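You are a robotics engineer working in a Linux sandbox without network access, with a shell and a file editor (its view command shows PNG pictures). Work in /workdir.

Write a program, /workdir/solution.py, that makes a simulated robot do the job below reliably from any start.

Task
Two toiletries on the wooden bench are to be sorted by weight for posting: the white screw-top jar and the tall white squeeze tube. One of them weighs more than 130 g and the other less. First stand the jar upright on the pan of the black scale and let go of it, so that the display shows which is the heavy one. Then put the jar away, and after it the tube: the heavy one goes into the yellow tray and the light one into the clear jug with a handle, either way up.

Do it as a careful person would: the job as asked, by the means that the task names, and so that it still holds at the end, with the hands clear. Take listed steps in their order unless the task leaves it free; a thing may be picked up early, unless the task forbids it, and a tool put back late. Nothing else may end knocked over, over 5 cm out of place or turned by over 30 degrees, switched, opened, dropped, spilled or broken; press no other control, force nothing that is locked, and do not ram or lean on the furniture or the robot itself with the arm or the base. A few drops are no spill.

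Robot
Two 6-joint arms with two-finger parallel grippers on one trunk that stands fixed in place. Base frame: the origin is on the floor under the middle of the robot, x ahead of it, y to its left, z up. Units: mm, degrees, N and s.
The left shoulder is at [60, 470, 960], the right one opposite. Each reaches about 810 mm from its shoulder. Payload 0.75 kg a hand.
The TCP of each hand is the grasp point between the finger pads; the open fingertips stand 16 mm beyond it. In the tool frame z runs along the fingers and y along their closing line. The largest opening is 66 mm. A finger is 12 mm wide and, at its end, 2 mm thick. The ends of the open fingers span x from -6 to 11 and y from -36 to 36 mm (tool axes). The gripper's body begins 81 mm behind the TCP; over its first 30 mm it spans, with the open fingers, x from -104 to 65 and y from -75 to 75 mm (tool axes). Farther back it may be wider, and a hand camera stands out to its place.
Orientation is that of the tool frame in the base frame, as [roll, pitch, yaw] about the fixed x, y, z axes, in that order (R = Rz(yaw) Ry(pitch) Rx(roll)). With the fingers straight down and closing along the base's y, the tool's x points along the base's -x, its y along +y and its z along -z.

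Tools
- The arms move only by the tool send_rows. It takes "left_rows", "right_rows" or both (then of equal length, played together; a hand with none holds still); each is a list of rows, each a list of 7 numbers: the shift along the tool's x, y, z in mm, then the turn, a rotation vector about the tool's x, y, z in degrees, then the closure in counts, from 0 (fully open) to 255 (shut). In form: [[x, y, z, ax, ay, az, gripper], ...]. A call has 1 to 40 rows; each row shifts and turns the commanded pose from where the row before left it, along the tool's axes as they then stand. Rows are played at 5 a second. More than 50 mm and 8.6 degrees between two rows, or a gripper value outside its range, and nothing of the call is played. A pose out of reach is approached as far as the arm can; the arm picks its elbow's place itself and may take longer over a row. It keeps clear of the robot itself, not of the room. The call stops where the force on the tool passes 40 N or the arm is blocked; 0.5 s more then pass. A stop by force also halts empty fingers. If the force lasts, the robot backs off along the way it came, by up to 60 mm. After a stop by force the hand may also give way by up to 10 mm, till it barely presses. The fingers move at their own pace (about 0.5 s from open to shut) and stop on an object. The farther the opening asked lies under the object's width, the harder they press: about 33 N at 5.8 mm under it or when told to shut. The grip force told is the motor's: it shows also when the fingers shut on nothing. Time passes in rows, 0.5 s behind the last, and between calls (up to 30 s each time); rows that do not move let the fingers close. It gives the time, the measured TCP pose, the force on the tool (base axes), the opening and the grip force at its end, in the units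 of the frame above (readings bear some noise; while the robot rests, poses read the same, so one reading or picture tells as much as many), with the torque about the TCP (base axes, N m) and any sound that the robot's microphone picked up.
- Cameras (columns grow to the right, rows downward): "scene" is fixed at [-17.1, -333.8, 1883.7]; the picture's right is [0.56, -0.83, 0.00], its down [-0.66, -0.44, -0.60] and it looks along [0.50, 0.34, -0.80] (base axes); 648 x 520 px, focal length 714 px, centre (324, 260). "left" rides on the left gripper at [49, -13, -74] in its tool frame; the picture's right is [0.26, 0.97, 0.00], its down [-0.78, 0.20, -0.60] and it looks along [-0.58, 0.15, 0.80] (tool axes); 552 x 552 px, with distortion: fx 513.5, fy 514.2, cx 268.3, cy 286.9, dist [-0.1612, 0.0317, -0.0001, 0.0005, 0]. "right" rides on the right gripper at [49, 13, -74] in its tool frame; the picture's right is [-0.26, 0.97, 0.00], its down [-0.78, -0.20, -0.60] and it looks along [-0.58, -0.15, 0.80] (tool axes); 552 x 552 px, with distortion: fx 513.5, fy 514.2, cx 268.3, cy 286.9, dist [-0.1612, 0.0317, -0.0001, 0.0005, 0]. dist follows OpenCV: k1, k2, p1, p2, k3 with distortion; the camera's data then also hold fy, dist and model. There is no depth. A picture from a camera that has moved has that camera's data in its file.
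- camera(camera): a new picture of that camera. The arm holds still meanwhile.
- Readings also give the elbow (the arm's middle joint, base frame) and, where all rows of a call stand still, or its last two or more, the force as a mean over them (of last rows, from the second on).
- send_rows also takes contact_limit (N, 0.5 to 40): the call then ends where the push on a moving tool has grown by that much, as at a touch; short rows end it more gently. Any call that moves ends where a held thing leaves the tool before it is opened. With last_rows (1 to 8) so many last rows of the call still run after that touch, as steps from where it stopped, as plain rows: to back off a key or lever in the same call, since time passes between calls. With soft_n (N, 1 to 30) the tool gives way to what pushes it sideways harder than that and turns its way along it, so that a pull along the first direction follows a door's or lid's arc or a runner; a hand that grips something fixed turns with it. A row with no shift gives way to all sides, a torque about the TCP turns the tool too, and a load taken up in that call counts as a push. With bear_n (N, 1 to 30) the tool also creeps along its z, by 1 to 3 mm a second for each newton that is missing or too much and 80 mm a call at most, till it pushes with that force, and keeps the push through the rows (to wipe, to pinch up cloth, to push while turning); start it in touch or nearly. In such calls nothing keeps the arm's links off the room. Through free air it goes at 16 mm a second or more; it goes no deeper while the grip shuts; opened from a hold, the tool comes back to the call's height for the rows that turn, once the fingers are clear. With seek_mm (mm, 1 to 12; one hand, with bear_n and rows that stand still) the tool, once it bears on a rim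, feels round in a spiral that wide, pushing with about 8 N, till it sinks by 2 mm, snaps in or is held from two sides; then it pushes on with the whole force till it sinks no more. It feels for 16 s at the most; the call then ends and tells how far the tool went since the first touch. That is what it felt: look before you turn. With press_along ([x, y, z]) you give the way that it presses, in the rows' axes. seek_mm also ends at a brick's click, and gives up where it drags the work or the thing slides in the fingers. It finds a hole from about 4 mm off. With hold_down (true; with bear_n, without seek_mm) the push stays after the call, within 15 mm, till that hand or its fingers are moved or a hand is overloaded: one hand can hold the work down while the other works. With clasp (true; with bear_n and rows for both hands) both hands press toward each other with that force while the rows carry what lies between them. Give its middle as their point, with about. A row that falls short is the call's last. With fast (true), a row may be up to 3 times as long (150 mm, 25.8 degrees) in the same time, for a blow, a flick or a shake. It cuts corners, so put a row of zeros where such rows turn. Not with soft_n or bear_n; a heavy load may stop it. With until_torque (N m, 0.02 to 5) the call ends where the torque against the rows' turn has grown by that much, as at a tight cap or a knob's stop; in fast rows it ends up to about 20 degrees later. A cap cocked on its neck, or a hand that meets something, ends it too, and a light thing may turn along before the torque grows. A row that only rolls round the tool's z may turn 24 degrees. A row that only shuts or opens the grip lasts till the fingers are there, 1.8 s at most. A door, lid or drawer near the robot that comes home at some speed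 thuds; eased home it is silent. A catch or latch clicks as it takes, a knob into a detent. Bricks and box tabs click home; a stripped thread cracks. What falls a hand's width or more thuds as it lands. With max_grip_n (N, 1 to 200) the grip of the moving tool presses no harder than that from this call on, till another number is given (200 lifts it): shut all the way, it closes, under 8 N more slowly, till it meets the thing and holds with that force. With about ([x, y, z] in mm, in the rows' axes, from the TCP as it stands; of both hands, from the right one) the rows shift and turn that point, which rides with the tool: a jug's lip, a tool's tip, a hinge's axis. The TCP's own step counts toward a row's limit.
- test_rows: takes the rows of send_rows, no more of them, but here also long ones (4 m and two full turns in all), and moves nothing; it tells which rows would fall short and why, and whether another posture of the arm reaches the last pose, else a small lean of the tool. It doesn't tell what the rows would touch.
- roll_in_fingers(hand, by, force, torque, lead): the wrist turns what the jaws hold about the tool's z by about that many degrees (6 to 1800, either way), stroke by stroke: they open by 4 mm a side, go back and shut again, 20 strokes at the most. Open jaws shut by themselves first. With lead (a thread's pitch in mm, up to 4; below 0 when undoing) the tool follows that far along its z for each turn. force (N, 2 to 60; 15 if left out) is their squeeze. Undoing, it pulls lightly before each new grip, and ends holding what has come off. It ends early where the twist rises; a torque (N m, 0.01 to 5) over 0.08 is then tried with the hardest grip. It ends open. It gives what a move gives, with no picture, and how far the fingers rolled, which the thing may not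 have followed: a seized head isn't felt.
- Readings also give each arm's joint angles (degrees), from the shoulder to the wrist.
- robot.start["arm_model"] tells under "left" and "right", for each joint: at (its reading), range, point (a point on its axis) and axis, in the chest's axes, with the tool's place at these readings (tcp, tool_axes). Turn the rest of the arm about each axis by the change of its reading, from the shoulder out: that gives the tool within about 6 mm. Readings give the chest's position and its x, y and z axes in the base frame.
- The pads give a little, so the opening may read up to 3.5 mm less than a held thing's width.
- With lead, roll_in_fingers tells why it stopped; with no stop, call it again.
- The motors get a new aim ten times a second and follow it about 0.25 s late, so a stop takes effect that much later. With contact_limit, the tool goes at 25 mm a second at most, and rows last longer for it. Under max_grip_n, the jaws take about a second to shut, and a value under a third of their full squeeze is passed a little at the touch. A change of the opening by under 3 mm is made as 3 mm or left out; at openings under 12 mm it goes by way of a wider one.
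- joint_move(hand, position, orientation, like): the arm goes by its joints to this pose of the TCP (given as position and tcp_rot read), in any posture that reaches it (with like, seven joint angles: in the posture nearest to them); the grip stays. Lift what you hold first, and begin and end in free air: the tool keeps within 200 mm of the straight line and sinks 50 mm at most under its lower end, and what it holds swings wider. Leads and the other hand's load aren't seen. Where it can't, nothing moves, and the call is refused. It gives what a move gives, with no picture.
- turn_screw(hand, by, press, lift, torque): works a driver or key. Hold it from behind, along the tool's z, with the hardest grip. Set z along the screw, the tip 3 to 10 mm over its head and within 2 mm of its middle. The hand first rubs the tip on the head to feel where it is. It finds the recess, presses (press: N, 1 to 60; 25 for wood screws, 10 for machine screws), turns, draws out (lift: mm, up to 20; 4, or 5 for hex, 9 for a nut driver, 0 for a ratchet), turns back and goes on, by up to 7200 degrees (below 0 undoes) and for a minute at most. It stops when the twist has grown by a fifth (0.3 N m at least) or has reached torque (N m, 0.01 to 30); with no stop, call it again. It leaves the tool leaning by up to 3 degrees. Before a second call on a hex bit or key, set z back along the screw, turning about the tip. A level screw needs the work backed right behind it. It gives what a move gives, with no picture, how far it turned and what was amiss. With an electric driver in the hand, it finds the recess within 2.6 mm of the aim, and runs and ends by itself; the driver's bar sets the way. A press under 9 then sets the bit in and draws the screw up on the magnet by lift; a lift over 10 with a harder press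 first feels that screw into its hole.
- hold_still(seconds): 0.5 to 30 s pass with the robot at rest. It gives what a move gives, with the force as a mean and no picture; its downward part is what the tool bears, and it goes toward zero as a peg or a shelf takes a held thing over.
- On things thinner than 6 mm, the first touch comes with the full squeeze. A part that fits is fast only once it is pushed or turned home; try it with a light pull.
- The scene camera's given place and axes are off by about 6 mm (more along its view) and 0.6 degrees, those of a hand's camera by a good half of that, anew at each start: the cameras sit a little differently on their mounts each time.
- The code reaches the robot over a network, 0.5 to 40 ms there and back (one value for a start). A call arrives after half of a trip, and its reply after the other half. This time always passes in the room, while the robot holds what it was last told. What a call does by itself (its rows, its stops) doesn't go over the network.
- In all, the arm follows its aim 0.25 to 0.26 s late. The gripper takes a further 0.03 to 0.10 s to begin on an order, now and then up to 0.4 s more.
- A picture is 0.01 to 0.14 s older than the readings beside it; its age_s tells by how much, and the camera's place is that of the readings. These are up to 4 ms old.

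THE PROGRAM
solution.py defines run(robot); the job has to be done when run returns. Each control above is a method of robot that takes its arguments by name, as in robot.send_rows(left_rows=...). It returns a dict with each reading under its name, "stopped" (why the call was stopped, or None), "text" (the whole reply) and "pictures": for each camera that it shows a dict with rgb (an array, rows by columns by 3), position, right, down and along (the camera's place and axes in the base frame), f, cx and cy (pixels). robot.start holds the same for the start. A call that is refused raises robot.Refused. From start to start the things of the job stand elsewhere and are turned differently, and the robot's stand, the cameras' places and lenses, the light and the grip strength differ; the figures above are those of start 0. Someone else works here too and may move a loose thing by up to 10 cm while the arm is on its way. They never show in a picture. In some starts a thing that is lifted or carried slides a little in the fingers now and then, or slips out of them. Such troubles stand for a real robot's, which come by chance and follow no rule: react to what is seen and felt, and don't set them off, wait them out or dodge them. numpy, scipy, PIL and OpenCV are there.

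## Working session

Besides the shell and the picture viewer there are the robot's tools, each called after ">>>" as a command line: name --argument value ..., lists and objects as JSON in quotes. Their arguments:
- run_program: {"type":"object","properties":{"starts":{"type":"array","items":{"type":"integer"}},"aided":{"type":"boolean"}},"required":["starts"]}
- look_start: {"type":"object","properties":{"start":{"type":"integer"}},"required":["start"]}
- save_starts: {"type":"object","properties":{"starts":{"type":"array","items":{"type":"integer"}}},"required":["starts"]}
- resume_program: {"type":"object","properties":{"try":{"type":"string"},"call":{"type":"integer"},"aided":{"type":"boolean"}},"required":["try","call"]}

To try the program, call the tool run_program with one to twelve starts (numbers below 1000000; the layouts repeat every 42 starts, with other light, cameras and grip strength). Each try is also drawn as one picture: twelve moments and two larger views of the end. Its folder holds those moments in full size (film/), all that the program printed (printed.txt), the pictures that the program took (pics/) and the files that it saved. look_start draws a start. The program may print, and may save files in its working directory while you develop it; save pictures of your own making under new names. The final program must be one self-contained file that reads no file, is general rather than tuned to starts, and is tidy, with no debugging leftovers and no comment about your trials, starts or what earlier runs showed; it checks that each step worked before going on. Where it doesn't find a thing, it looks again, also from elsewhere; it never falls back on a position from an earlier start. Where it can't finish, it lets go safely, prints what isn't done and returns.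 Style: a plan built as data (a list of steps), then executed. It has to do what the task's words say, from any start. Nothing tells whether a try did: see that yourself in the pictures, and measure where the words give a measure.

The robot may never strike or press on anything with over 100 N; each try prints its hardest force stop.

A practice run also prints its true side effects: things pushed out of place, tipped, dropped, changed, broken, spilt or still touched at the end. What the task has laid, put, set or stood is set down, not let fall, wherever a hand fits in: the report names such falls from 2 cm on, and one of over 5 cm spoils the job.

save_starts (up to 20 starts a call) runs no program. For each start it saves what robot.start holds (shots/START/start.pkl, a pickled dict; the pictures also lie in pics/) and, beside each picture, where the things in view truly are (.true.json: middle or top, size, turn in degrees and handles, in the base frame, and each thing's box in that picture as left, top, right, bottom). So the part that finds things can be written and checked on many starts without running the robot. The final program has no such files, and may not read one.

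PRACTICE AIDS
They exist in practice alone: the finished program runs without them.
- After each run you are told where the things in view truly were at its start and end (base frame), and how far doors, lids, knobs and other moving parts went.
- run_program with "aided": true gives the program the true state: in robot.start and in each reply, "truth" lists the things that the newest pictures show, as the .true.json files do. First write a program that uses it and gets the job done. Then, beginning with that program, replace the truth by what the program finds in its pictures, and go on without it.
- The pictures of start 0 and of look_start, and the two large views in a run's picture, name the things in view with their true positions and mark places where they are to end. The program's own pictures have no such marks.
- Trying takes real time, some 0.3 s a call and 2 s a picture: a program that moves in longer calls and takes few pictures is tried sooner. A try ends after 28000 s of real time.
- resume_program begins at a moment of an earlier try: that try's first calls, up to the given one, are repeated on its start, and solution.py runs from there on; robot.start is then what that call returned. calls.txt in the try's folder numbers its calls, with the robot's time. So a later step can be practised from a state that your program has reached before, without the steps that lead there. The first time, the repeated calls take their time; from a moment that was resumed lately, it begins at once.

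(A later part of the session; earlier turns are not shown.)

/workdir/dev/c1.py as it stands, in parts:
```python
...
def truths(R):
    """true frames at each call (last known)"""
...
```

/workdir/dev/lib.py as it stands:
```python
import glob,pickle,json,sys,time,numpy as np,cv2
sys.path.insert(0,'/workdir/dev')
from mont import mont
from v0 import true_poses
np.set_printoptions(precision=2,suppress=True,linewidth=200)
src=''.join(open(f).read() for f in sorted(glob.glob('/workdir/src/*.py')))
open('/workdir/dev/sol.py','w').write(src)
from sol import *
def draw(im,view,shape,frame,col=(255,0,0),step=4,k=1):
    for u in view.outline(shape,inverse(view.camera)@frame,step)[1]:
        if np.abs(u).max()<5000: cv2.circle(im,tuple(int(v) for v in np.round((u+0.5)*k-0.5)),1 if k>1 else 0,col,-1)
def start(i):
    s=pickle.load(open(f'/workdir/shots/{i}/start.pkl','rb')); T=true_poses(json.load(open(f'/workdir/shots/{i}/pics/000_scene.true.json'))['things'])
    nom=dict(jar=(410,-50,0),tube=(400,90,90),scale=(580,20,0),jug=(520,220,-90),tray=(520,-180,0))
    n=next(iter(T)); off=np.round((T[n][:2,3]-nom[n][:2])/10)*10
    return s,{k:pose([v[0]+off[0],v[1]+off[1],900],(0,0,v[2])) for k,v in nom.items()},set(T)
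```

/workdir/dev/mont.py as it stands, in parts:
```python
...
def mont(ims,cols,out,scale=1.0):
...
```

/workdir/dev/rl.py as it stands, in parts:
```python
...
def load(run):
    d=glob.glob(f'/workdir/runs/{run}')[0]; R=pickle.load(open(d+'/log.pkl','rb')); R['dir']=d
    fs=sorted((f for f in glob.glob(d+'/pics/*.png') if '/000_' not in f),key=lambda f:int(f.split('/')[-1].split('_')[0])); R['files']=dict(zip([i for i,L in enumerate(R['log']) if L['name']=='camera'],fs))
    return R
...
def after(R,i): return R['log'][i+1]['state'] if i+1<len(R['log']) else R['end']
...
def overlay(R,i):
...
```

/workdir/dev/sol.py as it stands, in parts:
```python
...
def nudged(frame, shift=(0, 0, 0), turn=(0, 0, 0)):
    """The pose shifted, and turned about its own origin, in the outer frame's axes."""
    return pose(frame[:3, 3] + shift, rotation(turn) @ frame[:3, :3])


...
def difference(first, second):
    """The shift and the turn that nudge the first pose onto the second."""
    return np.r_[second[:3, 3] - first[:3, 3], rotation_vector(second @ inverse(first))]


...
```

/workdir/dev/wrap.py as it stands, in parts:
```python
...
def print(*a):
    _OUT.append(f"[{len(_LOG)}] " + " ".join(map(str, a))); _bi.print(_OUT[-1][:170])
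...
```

>>> run_program --starts '[1,8,9,10,11,12,13,14]' --aided true

```text
start 1: the program ran to its end; ended at 156 s after 116 calls; force stops 0; side effects: none; picture: runs/009_start1/film.png
truly, at the start (base frame, mm): vitamin jar middle [410.0, -50.0, 951.0], turned 90.0 degrees; dosing scale pan top [598.0, 20.0, 918.0], turned -90.0 degrees; pocket finds tray inside top [520.0, -180.0, 904.0], turned -180.0 degrees; hand cream tube middle [400.0, 90.0, 990.0], turned 90.0 degrees; measuring jug middle [520.0, 198.0, 963.0], turned 90.0 degrees; door key middle [340.0, 460.0, 901.0], turned 130.0 degrees; coin middle [340.0, 520.0, 901.0], turned 90.0 degrees; coat button middle [340.0, 590.0, 902.0], turned 90.0 degrees; sorting bench right drawer middle [499.0, 437.0, 781.0], slid to 0.0 (shut 0.0, open 336.0); pocket finds tray middle [520.0, -180.0, 920.0], turned -180.0 degrees; ultraviolet steriliser start button middle [662.0, 390.0, 918.0], slid to -0.0 (shut 0.0, open 3.0); toothbrush middle [564.0, 732.0, 906.0], turned -158.0 degrees
truly, at the end (base frame, mm): vitamin jar middle [542.0, -180.0, 955.0], turned 51.0 degrees; dosing scale pan top [598.0, 20.0, 918.0], turned -90.0 degrees; pocket finds tray inside top [520.0, -180.0, 904.0], turned -180.0 degrees; hand cream tube middle [523.0, 218.0, 994.0], turned 151.0 degrees; measuring jug middle [520.0, 198.0, 963.0], turned 90.0 degrees; door key middle [340.0, 460.0, 901.0], turned 130.0 degrees
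truly, parts that move: sorting bench right drawer slides from 0 (shut) to 336 (open) mm: 0 at the start, 0 to 0 on the way, 0 at the end; ultraviolet steriliser start button slides from 0 (shut) to 3 (open) mm: -0 at the start, -0 to -0 on the way, -0 at the end; dosing scale tare button slides from 0 (shut) to 2 (open) mm: -0 at the start, -0 to -0 on the way, -0 at the end; sorting bench far right drawer slides from 0 (shut) to 336 (open) mm: 0 at the start, 0 to 0 on the way, 0 at the end; travel soap case lid turns from 0 (shut) to 120 (open) degrees: -0 at the start, -0 to -0 on the way, -0 at the end; hand vacuum power button slides from 0 (shut) to 2 (open) mm: -0 at the start, -0 to -0 on the way, -0 at the end; mending chest ribbon drawer slides from 0 (shut) to 125 (open) mm: 0 at the start, 0 to 0 on the way, 0 at the end; mending chest elastic drawer slides from 0 (shut) to 125 (open) mm: 0 at the start, 0 to 0 on the way, 0 at the end
[41] The jar weighs 161 g.
[116] Done: the jar is in the tray, the tube is in the jug

start 8: the program ran to its end; ended at 168 s after 117 calls; force stops 0; side effects: none; picture: runs/009_start8/film.png
truly, at the start (base frame, mm): vitamin jar middle [460.0, -50.0, 951.0], turned 90.0 degrees; dosing scale pan top [648.0, 20.0, 918.0], turned -90.0 degrees; pocket finds tray inside top [570.0, -180.0, 904.0], turned -180.0 degrees; hand cream tube middle [450.0, 90.0, 990.0], turned 90.0 degrees; measuring jug middle [570.0, 198.0, 963.0], turned 90.0 degrees; door key middle [390.0, 460.0, 901.0], turned 130.0 degrees; coin middle [390.0, 520.0, 901.0], turned 90.0 degrees; coat button middle [390.0, 590.0, 902.0], turned 90.0 degrees
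truly, at the end (base frame, mm): vitamin jar middle [570.0, -177.0, 955.0], turned 160.0 degrees; dosing scale pan top [648.0, 20.0, 918.0], turned -90.0 degrees; pocket finds tray inside top [570.0, -180.0, 904.0], turned 180.0 degrees; hand cream tube middle [574.0, 220.0, 994.0], turned 144.0 degrees; measuring jug middle [570.0, 198.0, 963.0], turned 90.0 degrees; coat button middle [390.0, 590.0, 902.0], turned 90.0 degrees; coin middle [390.0, 520.0, 901.0], turned 90.0 degrees; clothes peg jaw middle [388.0, 899.0, 905.0], turned to -0.0 degrees (shut 0.0, open 20.0); door key middle [390.0, 460.0, 901.0], turned 130.0 degrees
truly, parts that move: clothes peg jaw turns from 0 (shut) to 20 (open) degrees: -0 at the start, -0 to -0 on the way, -0 at the end; dosing scale tare button slides from 0 (shut) to 2 (open) mm: -0 at the start, -0 to -0 on the way, -0 at the end; sorting bench far right drawer slides from 0 (shut) to 336 (open) mm: 0 at the start, 0 to 0 on the way, 0 at the end; travel soap case lid turns from 0 (shut) to 120 (open) degrees: -0 at the start, -0 to -0 on the way, -0 at the end; mending chest ribbon drawer slides from 0 (shut) to 125 (open) mm: 0 at the start, 0 to 0 on the way, 0 at the end; mending chest spare soap drawer slides from 0 (shut) to 125 (open) mm: 0 at the start, 0 to 0 on the way, 0 at the end; mending chest elastic drawer slides from 0 (shut) to 125 (open) mm: 0 at the start, 0 to 0 on the way, 0 at the end; ultraviolet steriliser start button slides from 0 (shut) to 3 (open) mm: -0 at the start, -0 to -0 on the way, -0 at the end
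[40] The jar weighs 161 g.
[117] Done: the jar is in the tray, the tube is in the jug

start 9: the program ran to its end; ended at 315 s after 175 calls; force stops 0; side effects: none; picture: runs/009_start9/film.png
truly, at the start (base frame, mm): vitamin jar middle [410.0, -50.0, 951.0], turned 90.0 degrees; dosing scale pan top [598.0, 20.0, 918.0], turned -90.0 degrees; pocket finds tray inside top [520.0, -180.0, 904.0], turned -180.0 degrees; hand cream tube middle [400.0, 90.0, 990.0], turned 90.0 degrees; measuring jug middle [520.0, 198.0, 963.0], turned 90.0 degrees; door key middle [340.0, 460.0, 901.0], turned 130.0 degrees; coin middle [340.0, 520.0, 901.0], turned 90.0 degrees; coat button middle [340.0, 590.0, 902.0], turned 90.0 degrees; sorting bench right drawer middle [499.0, 437.0, 781.0], slid to 0.0 (shut 0.0, open 336.0); pocket finds tray middle [520.0, -180.0, 920.0], turned -180.0 degrees; ultraviolet steriliser start button middle [662.0, 390.0, 918.0], slid to -0.0 (shut 0.0, open 3.0); toothbrush middle [564.0, 732.0, 906.0], turned -158.0 degrees
truly, at the end (base frame, mm): vitamin jar middle [522.0, -178.0, 955.0], turned 74.0 degrees; dosing scale pan top [598.0, 20.0, 918.0], turned -90.0 degrees; pocket finds tray inside top [520.0, -180.0, 904.0], turned 180.0 degrees; hand cream tube middle [416.0, 89.0, 910.0], turned 25.0 degrees; measuring jug middle [520.0, 198.0, 963.0], turned 90.0 degrees; coat button middle [340.0, 590.0, 902.0], turned 90.0 degrees; coin middle [340.0, 520.0, 901.0], turned 90.0 degrees; clothes peg jaw middle [338.0, 899.0, 905.0], turned to -0.0 degrees (shut 0.0, open 20.0); door key middle [340.0, 460.0, 901.0], turned 130.0 degrees; clothes peg jaw middle [338.0, 999.0, 905.0], turned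 to -0.0 degrees (shut 0.0, open 20.0)
truly, parts that move: sorting bench right drawer slides from 0 (shut) to 336 (open) mm: 0 at the start, 0 to 0 on the way, 0 at the end; ultraviolet steriliser start button slides from 0 (shut) to 3 (open) mm: -0 at the start, -0 to -0 on the way, -0 at the end; clothes peg jaw turns from 0 (shut) to 20 (open) degrees: -0 at the start, -0 to -0 on the way, -0 at the end; clothes peg jaw turns from 0 (shut) to 20 (open) degrees: -0 at the start, -0 to -0 on the way, -0 at the end; dosing scale tare button slides from 0 (shut) to 2 (open) mm: -0 at the start, -0 to -0 on the way, -0 at the end; sorting bench far right drawer slides from 0 (shut) to 336 (open) mm: 0 at the start, 0 to 0 on the way, 0 at the end; clothes peg jaw turns from 0 (shut) to 20 (open) degrees: -0 at the start, -0 to -0 on the way, -0 at the end; mending chest elastic drawer slides from 0 (shut) to 125 (open) mm: 0 at the start, 0 to 0 on the way, 0 at the end
[43] The jar weighs 161 g.
[118] Setback at 'put the tube away': the tube is not in front of the hand
[126] Setback at 'put the tube away': the tube is not in front of the hand
[134] Setback at 'put the tube away': the tube is not in front of the hand
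[142] Setback at 'put the tube away': the tube is not in front of the hand
[150] Setback at 'put the tube away': the tube is not in front of the hand
[158] Setback at 'put the tube away': the tube is not in front of the hand
[166] Setback at 'put the tube away': the tube is not in front of the hand
[174] Setback at 'put the tube away': the tube is not in front of the hand
[175] Not done: put the tube away; see that both are where they belong

start 10: the program ran to its end; ended at 160 s after 116 calls; force stops 0; side effects: none; picture: runs/009_start10/film.png
truly, at the start (base frame, mm): vitamin jar middle [410.0, -50.0, 951.0], turned 90.0 degrees; dosing scale pan top [598.0, 20.0, 918.0], turned -90.0 degrees; pocket finds tray inside top [520.0, -180.0, 904.0], turned -180.0 degrees; hand cream tube middle [400.0, 90.0, 990.0], turned 90.0 degrees; measuring jug middle [520.0, 198.0, 963.0], turned 90.0 degrees; door key middle [340.0, 460.0, 901.0], turned 130.0 degrees; coin middle [340.0, 520.0, 901.0], turned 90.0 degrees; coat button middle [340.0, 590.0, 902.0], turned 90.0 degrees; sorting bench right drawer middle [499.0, 437.0, 781.0], slid to 0.0 (shut 0.0, open 336.0); ultraviolet steriliser start button middle [662.0, 390.0, 918.0], slid to -0.0 (shut 0.0, open 3.0); pocket finds tray middle [520.0, -180.0, 920.0], turned -180.0 degrees; toothbrush middle [564.0, 732.0, 906.0], turned -158.0 degrees
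truly, at the end (base frame, mm): vitamin jar middle [540.0, -180.0, 955.0], turned 55.0 degrees; dosing scale pan top [598.0, 20.0, 918.0], turned -90.0 degrees; hand cream tube middle [521.0, 215.0, 994.0], turned 150.0 degrees; measuring jug middle [520.0, 198.0, 963.0], turned 90.0 degrees; coat button middle [340.0, 590.0, 902.0], turned 90.0 degrees; coin middle [340.0, 520.0, 901.0], turned 90.0 degrees; clothes peg middle [328.0, 899.0, 905.0], turned 101.0 degrees; clothes peg jaw middle [338.0, 899.0, 905.0], turned to -0.0 degrees (shut 0.0, open 20.0); door key middle [340.0, 460.0, 901.0], turned 130.0 degrees; clothes peg middle [328.0, 999.0, 905.0], turned 95.0 degrees; clothes peg jaw middle [338.0, 999.0, 905.0], turned to -0.0 degrees (shut 0.0, open 20.0)
truly, parts that move: sorting bench right drawer slides from 0 (shut) to 336 (open) mm: 0 at the start, 0 to 0 on the way, 0 at the end; ultraviolet steriliser start button slides from 0 (shut) to 3 (open) mm: -0 at the start, -0 to -0 on the way, -0 at the end; clothes peg jaw turns from 0 (shut) to 20 (open) degrees: -0 at the start, -0 to -0 on the way, -0 at the end; clothes peg jaw turns from 0 (shut) to 20 (open) degrees: -0 at the start, -0 to -0 on the way, -0 at the end; dosing scale tare button slides from 0 (shut) to 2 (open) mm: -0 at the start, -0 to -0 on the way, -0 at the end; clothes peg jaw turns from 0 (shut) to 20 (open) degrees: -0 at the start, -0 to -0 on the way, -0 at the end; sorting bench far right drawer slides from 0 (shut) to 336 (open) mm: 0 at the start, 0 to 0 on the way, 0 at the end; mending chest elastic drawer slides from 0 (shut) to 125 (open) mm: 0 at the start, 0 to 0 on the way, 0 at the end
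[41] The jar weighs 161 g.
[116] Done: the jar is in the tray, the tube is in the jug

start 11: the program ran to its end; ended at 184 s after 139 calls; force stops 0; side effects: none; picture: runs/009_start11/film.png
truly, at the start (base frame, mm): vitamin jar middle [410.0, 0.0, 951.0], turned 90.0 degrees; dosing scale pan top [598.0, 70.0, 918.0], turned -90.0 degrees; pocket finds tray inside top [520.0, -130.0, 904.0], turned -180.0 degrees; hand cream tube middle [400.0, 140.0, 990.0], turned 90.0 degrees; measuring jug middle [520.0, 248.0, 963.0], turned 90.0 degrees; vitamin jar lid middle [410.0, 0.0, 998.0], turned 90.0 degrees; dosing scale tare button middle [494.0, 15.0, 919.0], slid to -0.0 (shut 0.0, open 2.0)
truly, at the end (base frame, mm): vitamin jar middle [545.0, -131.0, 955.0], turned -7.0 degrees; dosing scale pan top [598.0, 70.0, 918.0], turned -90.0 degrees; pocket finds tray inside top [520.0, -130.0, 904.0], turned -180.0 degrees; hand cream tube middle [534.0, 265.0, 994.0], turned 160.0 degrees; measuring jug middle [520.0, 248.0, 963.0], turned 90.0 degrees; coat button middle [340.0, 640.0, 902.0], turned 90.0 degrees; coin middle [340.0, 570.0, 901.0], turned 90.0 degrees; door key middle [340.0, 510.0, 901.0], turned 130.0 degrees; clothes peg middle [328.0, 949.0, 905.0], turned 101.0 degrees
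truly, parts that move: dosing scale tare button slides from 0 (shut) to 2 (open) mm: -0 at the start, -0 to -0 on the way, -0 at the end; sorting bench far right drawer slides from 0 (shut) to 336 (open) mm: 0 at the start, 0 to 0 on the way, 0 at the end; travel soap case lid turns from 0 (shut) to 120 (open) degrees: -0 at the start, -0 to -0 on the way, -0 at the end; hand vacuum power button slides from 0 (shut) to 2 (open) mm: -0 at the start, -0 to -0 on the way, -0 at the end; mending chest elastic drawer slides from 0 (shut) to 125 (open) mm: 0 at the start, 0 to 0 on the way, 0 at the end; mending chest ribbon drawer slides from 0 (shut) to 125 (open) mm: 0 at the start, 0 to 0 on the way, 0 at the end; mending chest pegs drawer slides from 0 (shut) to 125 (open) mm: 0 at the start, 0 to 0 on the way, 0 at the end; ultraviolet steriliser lid turns from 0 (shut) to 100 (open) degrees: -0 at the start, -0 to -0 on the way, -0 at the end
[24] Setback at 'stand the jar on the scale': something on the bench was moved
[48] The jar weighs 161 g.
[55] Setback at 'put the jar away': something on the bench was moved
[77] Setback at 'put the jar away': something on the bench was moved
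[139] Done: the jar is in the tray, the tube is in the jug

start 12: the program ran to its end; ended at 191 s after 128 calls; force stops 0; side effects: none; picture: runs/009_start12/film.png
truly, at the start (base frame, mm): vitamin jar middle [460.0, -50.0, 951.0], turned 90.0 degrees; dosing scale pan top [648.0, 20.0, 918.0], turned -90.0 degrees; pocket finds tray inside top [570.0, -180.0, 904.0], turned -180.0 degrees; hand cream tube middle [450.0, 90.0, 990.0], turned 90.0 degrees; measuring jug middle [570.0, 198.0, 963.0], turned 90.0 degrees; door key middle [390.0, 460.0, 901.0], turned 130.0 degrees; coin middle [390.0, 520.0, 901.0], turned 90.0 degrees; coat button middle [390.0, 590.0, 902.0], turned 90.0 degrees
truly, at the end (base frame, mm): vitamin jar middle [574.0, -177.0, 955.0], turned 162.0 degrees; dosing scale pan top [648.0, 20.0, 918.0], turned -90.0 degrees; pocket finds tray inside top [570.0, -180.0, 904.0], turned 180.0 degrees; hand cream tube middle [572.0, 219.0, 994.0], turned 150.0 degrees; measuring jug middle [570.0, 198.0, 963.0], turned 90.0 degrees; coat button middle [390.0, 590.0, 902.0], turned 90.0 degrees; coin middle [390.0, 520.0, 901.0], turned 90.0 degrees; clothes peg middle [378.0, 899.0, 905.0], turned 101.0 degrees; door key middle [390.0, 460.0, 901.0], turned 130.0 degrees
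truly, parts that move: dosing scale tare button slides from 0 (shut) to 2 (open) mm: -0 at the start, -0 to -0 on the way, -0 at the end; sorting bench far right drawer slides from 0 (shut) to 336 (open) mm: 0 at the start, 0 to 0 on the way, 0 at the end; travel soap case lid turns from 0 (shut) to 120 (open) degrees: -0 at the start, -0 to -0 on the way, -0 at the end; mending chest elastic drawer slides from 0 (shut) to 125 (open) mm: 0 at the start, 0 to 0 on the way, 0 at the end; mending chest ribbon drawer slides from 0 (shut) to 125 (open) mm: 0 at the start, 0 to 0 on the way, 0 at the end; sorting bench right drawer slides from 0 (shut) to 336 (open) mm: 0 at the start, 0 to 0 on the way, 0 at the end; ultraviolet steriliser start button slides from 0 (shut) to 3 (open) mm: -0 at the start, -0 to -0 on the way, -0 at the end; hand vacuum power button slides from 0 (shut) to 2 (open) mm: -0 at the start, -0 to -0 on the way, -0 at the end
[47] The jar weighs 161 g.
[67] Setback at 'put the jar away': something on the bench was moved
[128] Done: the jar is in the tray, the tube is in the jug

start 13: the program ran to its end; ended at 249 s after 148 calls; force stops 1, the hardest at 40 N; side effects: none; picture: runs/009_start13/film.png
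truly, at the start (base frame, mm): vitamin jar middle [460.0, 0.0, 951.0], turned 90.0 degrees; dosing scale pan top [648.0, 70.0, 918.0], turned -90.0 degrees; pocket finds tray inside top [570.0, -130.0, 904.0], turned -180.0 degrees; hand cream tube middle [450.0, 140.0, 990.0], turned 90.0 degrees; measuring jug middle [570.0, 248.0, 963.0], turned 90.0 degrees; vitamin jar lid middle [460.0, 0.0, 998.0], turned 90.0 degrees; dosing scale tare button middle [544.0, 15.0, 919.0], slid to -0.0 (shut 0.0, open 2.0)
truly, at the end (base frame, mm): vitamin jar middle [590.0, -130.0, 955.0], turned 97.0 degrees; dosing scale pan top [648.0, 70.0, 918.0], turned -90.0 degrees; pocket finds tray inside top [570.0, -130.0, 904.0], turned -180.0 degrees; hand cream tube middle [573.0, 267.0, 994.0], turned 160.0 degrees; measuring jug middle [570.0, 248.0, 963.0], turned 90.0 degrees; coat button middle [390.0, 640.0, 902.0], turned 90.0 degrees; coin middle [390.0, 570.0, 901.0], turned 90.0 degrees; door key middle [390.0, 510.0, 901.0], turned 130.0 degrees; clothes peg jaw middle [388.0, 949.0, 905.0], turned to -0.0 degrees (shut 0.0, open 20.0)
truly, parts that move: dosing scale tare button slides from 0 (shut) to 2 (open) mm: -0 at the start, -0 to -0 on the way, -0 at the end; clothes peg jaw turns from 0 (shut) to 20 (open) degrees: -0 at the start, -0 to -0 on the way, -0 at the end; sorting bench far right drawer slides from 0 (shut) to 336 (open) mm: 0 at the start, 0 to 0 on the way, 0 at the end; travel soap case lid turns from 0 (shut) to 120 (open) degrees: -0 at the start, -0 to -0 on the way, -0 at the end; mending chest ribbon drawer slides from 0 (shut) to 125 (open) mm: 0 at the start, 0 to 0 on the way, 0 at the end; mending chest elastic drawer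 slides from 0 (shut) to 125 (open) mm: 0 at the start, 0 to 0 on the way, 0 at the end; mending chest pegs drawer slides from 0 (shut) to 125 (open) mm: 0 at the start, 0 to 0 on the way, 0 at the end; ultraviolet steriliser start button slides from 0 (shut) to 3 (open) mm: -0 at the start, -0 to -0 on the way, -0 at the end
[10] Setback at 'stand the jar on the scale': the jar is not in front of the hand
[18] Setback at 'stand the jar on the scale': the jar is not in front of the hand
[69] The jar weighs 161 g.
[84] Setback at 'put the jar away': the right arm stopped in row 4 (right hand): the force on the tool passed its limit at 40 N (the readings are from after the stop); th
[148] Done: the jar is in the tray, the tube is in the jug

start 14: the program ran to its end; ended at 157 s after 115 calls; force stops 0; side effects: none; picture: runs/009_start14/film.png
truly, at the start (base frame, mm): vitamin jar middle [410.0, -50.0, 951.0], turned 90.0 degrees; dosing scale pan top [598.0, 20.0, 918.0], turned -90.0 degrees; pocket finds tray inside top [520.0, -180.0, 904.0], turned -180.0 degrees; hand cream tube middle [400.0, 90.0, 990.0], turned 90.0 degrees; measuring jug middle [520.0, 198.0, 963.0], turned 90.0 degrees; door key middle [340.0, 460.0, 901.0], turned 130.0 degrees; coin middle [340.0, 520.0, 901.0], turned 90.0 degrees; coat button middle [340.0, 590.0, 902.0], turned 90.0 degrees; sorting bench right drawer middle [499.0, 437.0, 781.0], slid to 0.0 (shut 0.0, open 336.0); pocket finds tray middle [520.0, -180.0, 920.0], turned -180.0 degrees; ultraviolet steriliser start button middle [662.0, 390.0, 918.0], slid to -0.0 (shut 0.0, open 3.0); toothbrush middle [564.0, 732.0, 906.0], turned -158.0 degrees
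truly, at the end (base frame, mm): vitamin jar middle [543.0, -183.0, 955.0], turned 56.0 degrees; dosing scale pan top [598.0, 20.0, 918.0], turned -90.0 degrees; pocket finds tray inside top [520.0, -180.0, 904.0], turned -180.0 degrees; hand cream tube middle [526.0, 227.0, 994.0], turned 150.0 degrees; measuring jug middle [520.0, 198.0, 963.0], turned 90.0 degrees; coat button middle [340.0, 590.0, 902.0], turned 90.0 degrees; coin middle [340.0, 520.0, 901.0], turned 90.0 degrees; clothes peg middle [328.0, 899.0, 905.0], turned 101.0 degrees; clothes peg jaw middle [338.0, 899.0, 905.0], turned to -0.0 degrees (shut 0.0, open 20.0); door key middle [340.0, 460.0, 901.0], turned 130.0 degrees; clothes peg jaw middle [338.0, 999.0, 905.0], turned to -0.0 degrees (shut 0.0, open 20.0)
truly, parts that move: sorting bench right drawer slides from 0 (shut) to 336 (open) mm: 0 at the start, 0 to 0 on the way, 0 at the end; ultraviolet steriliser start button slides from 0 (shut) to 3 (open) mm: -0 at the start, -0 to -0 on the way, -0 at the end; clothes peg jaw turns from 0 (shut) to 20 (open) degrees: -0 at the start, -0 to -0 on the way, -0 at the end; clothes peg jaw turns from 0 (shut) to 20 (open) degrees: -0 at the start, -0 to -0 on the way, -0 at the end; dosing scale tare button slides from 0 (shut) to 2 (open) mm: -0 at the start, -0 to -0 on the way, -0 at the end; sorting bench far right drawer slides from 0 (shut) to 336 (open) mm: 0 at the start, 0 to 0 on the way, 0 at the end; clothes peg jaw turns from 0 (shut) to 20 (open) degrees: -0 at the start, -0 to -0 on the way, -0 at the end; travel soap case lid turns from 0 (shut) to 120 (open) degrees: -0 at the start, -0 to -0 on the way, -0 at the end
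[38] The jar weighs 161 g.
[115] Done: the jar is in the tray, the tube is in the jug
```

```bash
cd /workdir/dev; python3 ev.py 009; python3 rl.py 009_start9 b 94 119
```

```text
009_start1 calls 116 => jar [583   2 969] t0; => jar [ 542 -180  955] t0; 92:slid3 => tube [523 218 994] t0;
009_start8 calls 117 23:slid35 => jar [606   7 969] t0; => jar [ 570 -177  955] t0; => tube [574 220 994] t0;
009_start9 calls 175 => jar [563   4 969] t0; 60:slid6 => jar [ 522 -178  955] t0; 95(-1,14,-5)t4 95:slid59 99(-11,8,0)t21 => tube [416  89 910] t94;
009_start10 calls 116 => jar [578   5 969] t0; => jar [ 540 -180  955] t0; => tube [521 215 994] t0;
009_start11 calls 139 => jar [580  52 969] t0; 72(0,6,0)t1 => jar [ 545 -131  955] t0; 114:slid14 118(0,1,-1)t6 124(5,-1,0)t6 => tube [534 265 994] t0;
009_start12 calls 128 => jar [613   8 969] t0; => jar [ 574 -177  955] t0; 105(0,8,1)t1 => tube [572 219 994] t0;
009_start13 calls 148 36(-4,6,1)t2 36:slid13 => jar [614  36 969] t0; => jar [ 590 -130  955] t0; => tube [573 267 994] t0;
    84:STOP pick/go_straight stopped in row 4 (right hand): the force on the to
009_start14 calls 115 => jar [579   3 969] t0; => jar [ 543 -183  955] t0; 91(5,-7,2)t3 91:slid26 95(1,6,4)t6 95:slid12 98(0,9,1)t6 101(0,10,3)t5 101:slid3 => tube [526 227 994] t0;
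94 scene  
95 left [ 390.   92. 1076.] tr 34 -0.04 0.33 [ 34.  -7. -19.] 
96 l put/set_down/travel/follow 18 t131 [ 396  108 1098] F23 w5.0 
97 l put/set_down/go_straight/follow 1 t132 [ 396  108 1098] F4 w5.0 
98 scene  
99 left [ 396.  111. 1096.] tr 0 0.46 0.49 [ 1.  5. -6.] 
100 l put/set_down/lower/follow 1 t134 [ 396  110 1094] F12 w5.0 
101 l put/set_down/lower/follow 1 t134 [ 397  108 1087] F8 w5.0 
102 l put/set_down/lower/follow 1 t135 [ 396  109 1085] F22 w5.0 
103 l put/set_down/lower/follow 1 t136 [ 396  109 1080] F24 w5.0 
104 l put/set_down/lower/follow 1 t136 [ 396  109 1075] F24 w5.0 
105 l put/set_down/lower/follow 1 t137 [ 396  108 1072] F24 w5.0 
106 l put/set_down/lower/follow 1 t138 [ 396  109 1072] F23 w5.0 
107 l put/set_down/lower/follow 1 t139 [ 396  109 1072] F23 w5.0 
108 l put/set_down/release/set_opening 2 t140 [ 395  109 1068] F19 w31.0 
109 l release/withdraw/go_straight/follow 8 t142 [ 370  132 1173] F25 w31.0 
110 l set_down/release/withdraw/set_opening 2 t143 [ 370  131 1173] F10 w65.9 
111 l survey/park/travel/follow 22 t148 [ 137  687 1152] F15 w65.9 
112 scene  
113 l put/pick/travel/follow 16 t156 [ 136  352 1066] F11 w65.9 
114 scene  
115 left [ 138.  354. 1065.] 
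116 l put/pick/travel/follow 11 t164 [ 302  146 1000] F22 w65.9 
117 scene  
118 left [ 304.  147. 1001.] 
119 l survey/park/travel/follow 21 t169 [ 144  688 1155] F15 w65.9 
```

```bash
cd /workdir/dev; python3 - <<'P'
from rl import *
ims=[]
for run,idx in (('009_start9',(95,99,115,118)),('009_start14',(91,95,98)),('009_start11',(114,))):
    R=load(run); ims+=[overlay(R,i-1) for i in idx]
mont(ims,4,'/workdir/dev/m1.png',0.7)
P
python3 rl.py 009_start9 b 90 95;  python3 rl.py 009_start14 b 87 102
```

```text
90 l put/pick/go_straight/follow 6 t123 [ 391   88 1039] F6 w65.9 
91 left [ 391.   90. 1039.] 
92 l put/pick/grip/set_opening 2 t125 [ 391   88 1039] F7 w13.7 
93 l put/pick/go_straight/follow 4 t127 [ 391   92 1076] F8 w5.0 
94 scene  
95 left [ 390.   92. 1076.] tr 34 -0.04 0.33 [ 34.  -7. -19.] 
87 left [ 399.  107. 1039.] 
88 l put/pick/grip/set_opening 2 t129 [ 397  104 1040] F5 w14.2 
89 l put/pick/go_straight/follow 4 t130 [ 397  107 1075] F9 w8.0 
90 scene  
91 left [ 398.  109. 1073.] tr 26 0.32 0.33 [27.  0.  2.] 
92 l put/set_down/travel/follow 25 t136 [ 517  237 1215] F4 w4.4 
93 l put/set_down/go_straight/follow 1 t137 [ 519  238 1215] F14 w4.4 
94 scene  
95 left [ 514.  236. 1216.] tr 12 -0.12 -0.09 [13.  6. 21.] 
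96 l put/set_down/go_straight/follow 6 t139 [ 516  238 1164] F26 w4.0 
97 scene  
98 left [ 516.  238. 1163.] tr 0 -0.12 -0.11 [-1.  6. 21.] 
99 l put/set_down/go_straight/follow 7 t142 [ 518  237 1103] F20 w3.4 
100 scene  
101 left [ 517.  237. 1103.] tr 3 -0.12 -0.12 [3. 0. 0.] 
102 l put/set_down/lower/follow 1 t143 [ 517  237 1101] F18 w3.4 
```

View /workdir/dev/m1.png

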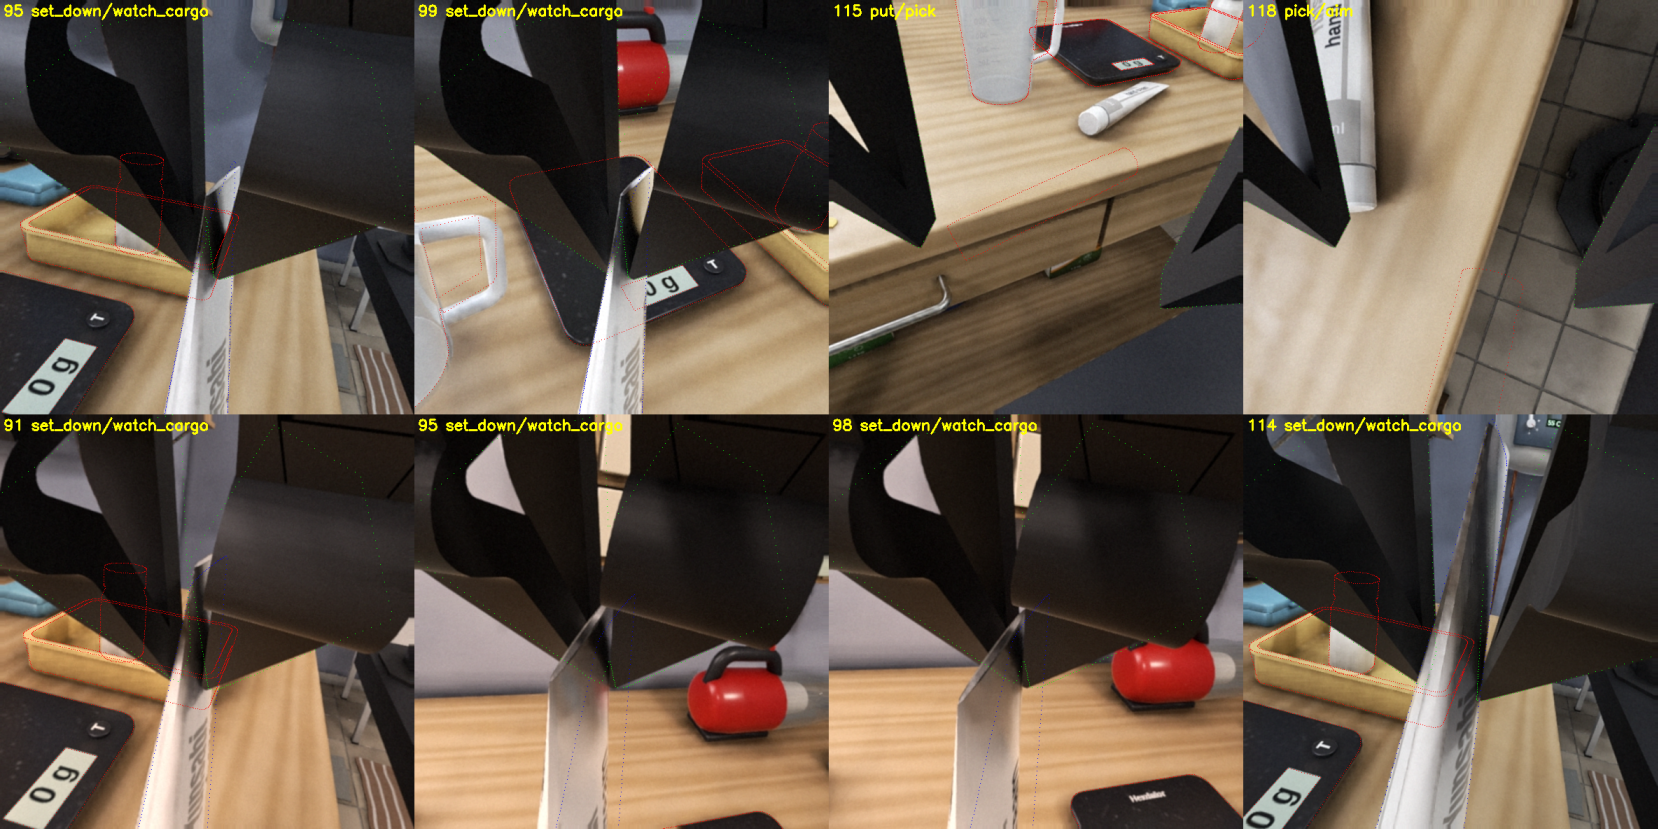

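```bash
cd /workdir/dev; for a in "8 17 30" "9 56 64" "13 31 40" "11 110 118" "11 19 26"; do set -- $a; echo == $1; python3 rl.py 009_start$1 b $2 $3 | sed 's/put\///;s/follow//'; done
```

```text
== 8
17 r pick/go_straight/ 1 t29 [449 -45 958] F2 w65.9 
18 r pick/go_straight/ 1 t30 [449 -45 958] F7 w65.9 
19 right [445. -43. 959.] 
20 r pick/grip/set_opening 2 t32 [446 -43 959] F26 w48.6 
21 r pick/go_straight/ 4 t33 [445 -42 996] F9 w41.9 
22 scene  
23 right [446. -42. 998.] tr 42 -0.14 0.29 [35. -1.  1.] 
24 r set_down/travel/ 36 t42 [ 599    5 1045] F4 w41.8 
25 r set_down/go_straight/ 2 t43 [ 600    6 1031] F15 w41.8 
26 scene  
27 right [ 605.    1. 1030.] tr 0 0.23 0.28 [ 1. -0.  1.] 
28 r set_down/lower/ 1 t44 [ 597    8 1034] F28 w41.8 
29 r set_down/release/set_opening 2 t45 [ 596    9 1041] F36 w65.8 
30 r release/withdraw/go_straight/ 8 t48 [ 535  -49 1108] F24 w65.8 
== 9
56 right [556.   3. 980.] 
57 r pick/grip/set_opening 2 t88 [557   2 980] F22 w47.9 
58 r pick/go_straight/ 5 t90 [ 554    0 1024] F11 w47.9 
59 scene  
60 right [ 554.   -0. 1023.] tr 0 -0.05 0.35 [ 5. -0. -2.] 
61 r set_down/travel/ 12 t94 [ 513 -179 1029] F20 w47.9 
62 r set_down/go_straight/ 1 t94 [ 513 -180 1029] F20 w47.9 
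63 scene  
64 right [ 513. -177. 1028.] tr 0 0.37 0.37 [0. 0. 0.] 
== 13
31 r pick/go_straight/ 1 t72 [457 -13 992] F30 w65.9 
32 right [459. -12. 993.] 
33 r pick/grip/set_opening 2 t74 [460 -11 993] F22 w42.5 
34 r pick/go_straight/ 4 t75 [ 459  -16 1028] F11 w42.5 
35 scene  
36 right [ 451.  -20. 1029.] tr 0 0.14 0.37 [ 0. -8. -3.] 
37 r set_down/travel/ 33 t83 [ 603    7 1036] F21 w42.5 
38 r set_down/go_straight/ 1 t84 [ 604    9 1037] F4 w42.5 
39 scene  
40 right [ 597.   11. 1041.] tr 0 0.34 0.33 [-0. -1.  1.] 
== 11
110 left [ 400.  139. 1039.] 
111 l pick/grip/set_opening 2 t150 [ 400  140 1038] F6 w13.5 
112 l pick/go_straight/ 4 t151 [ 397  140 1079] F10 w13.5 
113 scene  
114 left [ 396.  137. 1081.] tr 0 0.17 0.32 [-0. -0.  6.] 
115 l set_down/travel/ 26 t158 [ 522  273 1189] F21 w13.5 
116 l set_down/go_straight/ 1 t158 [ 525  274 1186] F5 w13.5 
117 scene  
118 left [ 528.  274. 1187.] tr 0 0.29 0.31 [-0.  0. -1.] 
== 11
19 scene  
20 left [ 411.    2. 1011.] tr 0 0.15 0.20 [ 0.  1. -0.] 
21 l set_down/travel/ 33 t38 [ 583   56 1001] F20 w48.1 
22 l set_down/go_straight/ 1 t39 [ 585   55 1002] F10 w48.1 
23 scene  
24 left [ 582.   52. 1005.] tr 0 0.18 0.25 [20.  1.  0.] 
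25 l go_straight/ 5 t41 [ 569   62 1050] F18 w48.1 
26 scene  
```

```bash
cd /workdir/dev; cat > mv.py <<'P'
from c1 import *
for run in sys.argv[1:]:
    R=load(run); T=truths(R); print(run)
    for i,L in enumerate(R['log']):
        if L['name']!='camera' or not L['state']: continue
        a,b=L['state']['frames'],after(R,i)['frames']
        for n in b:
            d=difference(a[n],b[n]) if n in a else None
            if d is None or np.abs(d[:3]).max()>4 or (n!='jar' and np.abs(d[3:]).max()>6):
                off=T[i]['scale'][0][:3,3]-b['scale'][:3,3]
                e=difference(T[i][n][0],nudged(b[n],off)).round()[[0,1,5]] if n in T[i] else None
                if d is not None or np.abs(e[:2]).max()>5 or (n=='jug' and abs(e[2])>10): print('  ',i+1,L['args']['camera'],n,'change',None if d is None else d.round()[[0,1,5]],'err now',e)
P
python3 mv.py 009_start11 009_start12 009_start13; python3 rl.py 009_start13 b 1 33 | sed 's/put\///;s/follow//'; python3 rl.py 009_start13 4 7 10 15 18 23 26 3 9
```

```text
009_start11
   3 scene tube change None err now [  1. -11.  -3.]
   7 left jar change [ 1. -6. 10.] err now [  0.  -4. -61.]
   10 left jar change [-0.  4. -5.] err now [ -0.   0. -66.]
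   23 scene tube change [-1. 10.  3.] err now [-1. -0.  0.]
   55 scene scale change [1. 8. 0.] err now [0. 0. 0.]
   76 scene scale change [-0. -8. -0.] err now [0. 0. 0.]
   137 scene tube change [ 7. -2. -0.] err now [-1. -0. -1.]
009_start12
   3 scene tray change None err now [ 2. -8.  1.]
   3 scene jug change None err now [-3.  5. 23.]
   55 right jar change [ 0.  4. -2.] err now [ 0.  3. 98.]
   66 scene scale change [ 4. 11. -2.] err now [0. 0. 1.]
   89 scene scale change [-3. -8.  2.] err now [0. 0. 3.]
009_start13
   3 scene tray change None err now [-1. 10.  0.]
   3 scene jar change None err now [ 2.  6. 30.]
1 l park/travel/ 20 t5 [ 160  694 1147] F16 w65.9 
2 r park/travel/ 10 t7 [ 162 -692 1154] F8 w65.9 
3 scene  
4 scene  
5 r pick/travel/ 24 t18 [ 320 -115 1094] F21 w65.9 
6 scene  
7 right [ 319. -121. 1082.] 
8 r pick/travel/ 13 t24 [ 372    5 1028] F27 w65.9 
9 scene  
10 right [ 380.  -14. 1030.] 
11 r survey/park/travel/ 38 t33 [ 151 -709 1144] F15 w65.9 
12 scene  
13 r pick/travel/ 25 t40 [ 318 -115 1098] F12 w65.9 
14 scene  
15 right [ 307. -105. 1101.] 
16 r pick/travel/ 14 t45 [ 372  -14 1030] F5 w65.9 
17 scene  
18 right [ 375.  -27. 1033.] 
19 r survey/park/travel/ 39 t54 [ 150 -711 1147] F15 w65.9 
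20 scene  
21 r pick/travel/ 25 t61 [ 317 -118 1091] F21 w65.9 
22 scene  
23 right [ 307. -109. 1092.] 
24 r pick/travel/ 18 t67 [ 375    8 1027] F28 w65.9 
25 scene  
26 right [ 377.   -3. 1033.] 
27 r pick/go_straight/ 4 t68 [ 407    2 1016] F12 w65.9 
28 r pick/go_straight/ 1 t69 [ 414   -2 1013] F12 w65.9 
29 right [ 412.   -2. 1015.] 
30 r pick/go_straight/ 6 t71 [455 -15 991] F28 w65.9 
31 r pick/go_straight/ 1 t72 [457 -13 992] F30 w65.9 
32 right [459. -12. 993.] 
33 r pick/grip/set_opening 2 t74 [460 -11 993] F22 w42.5 
```

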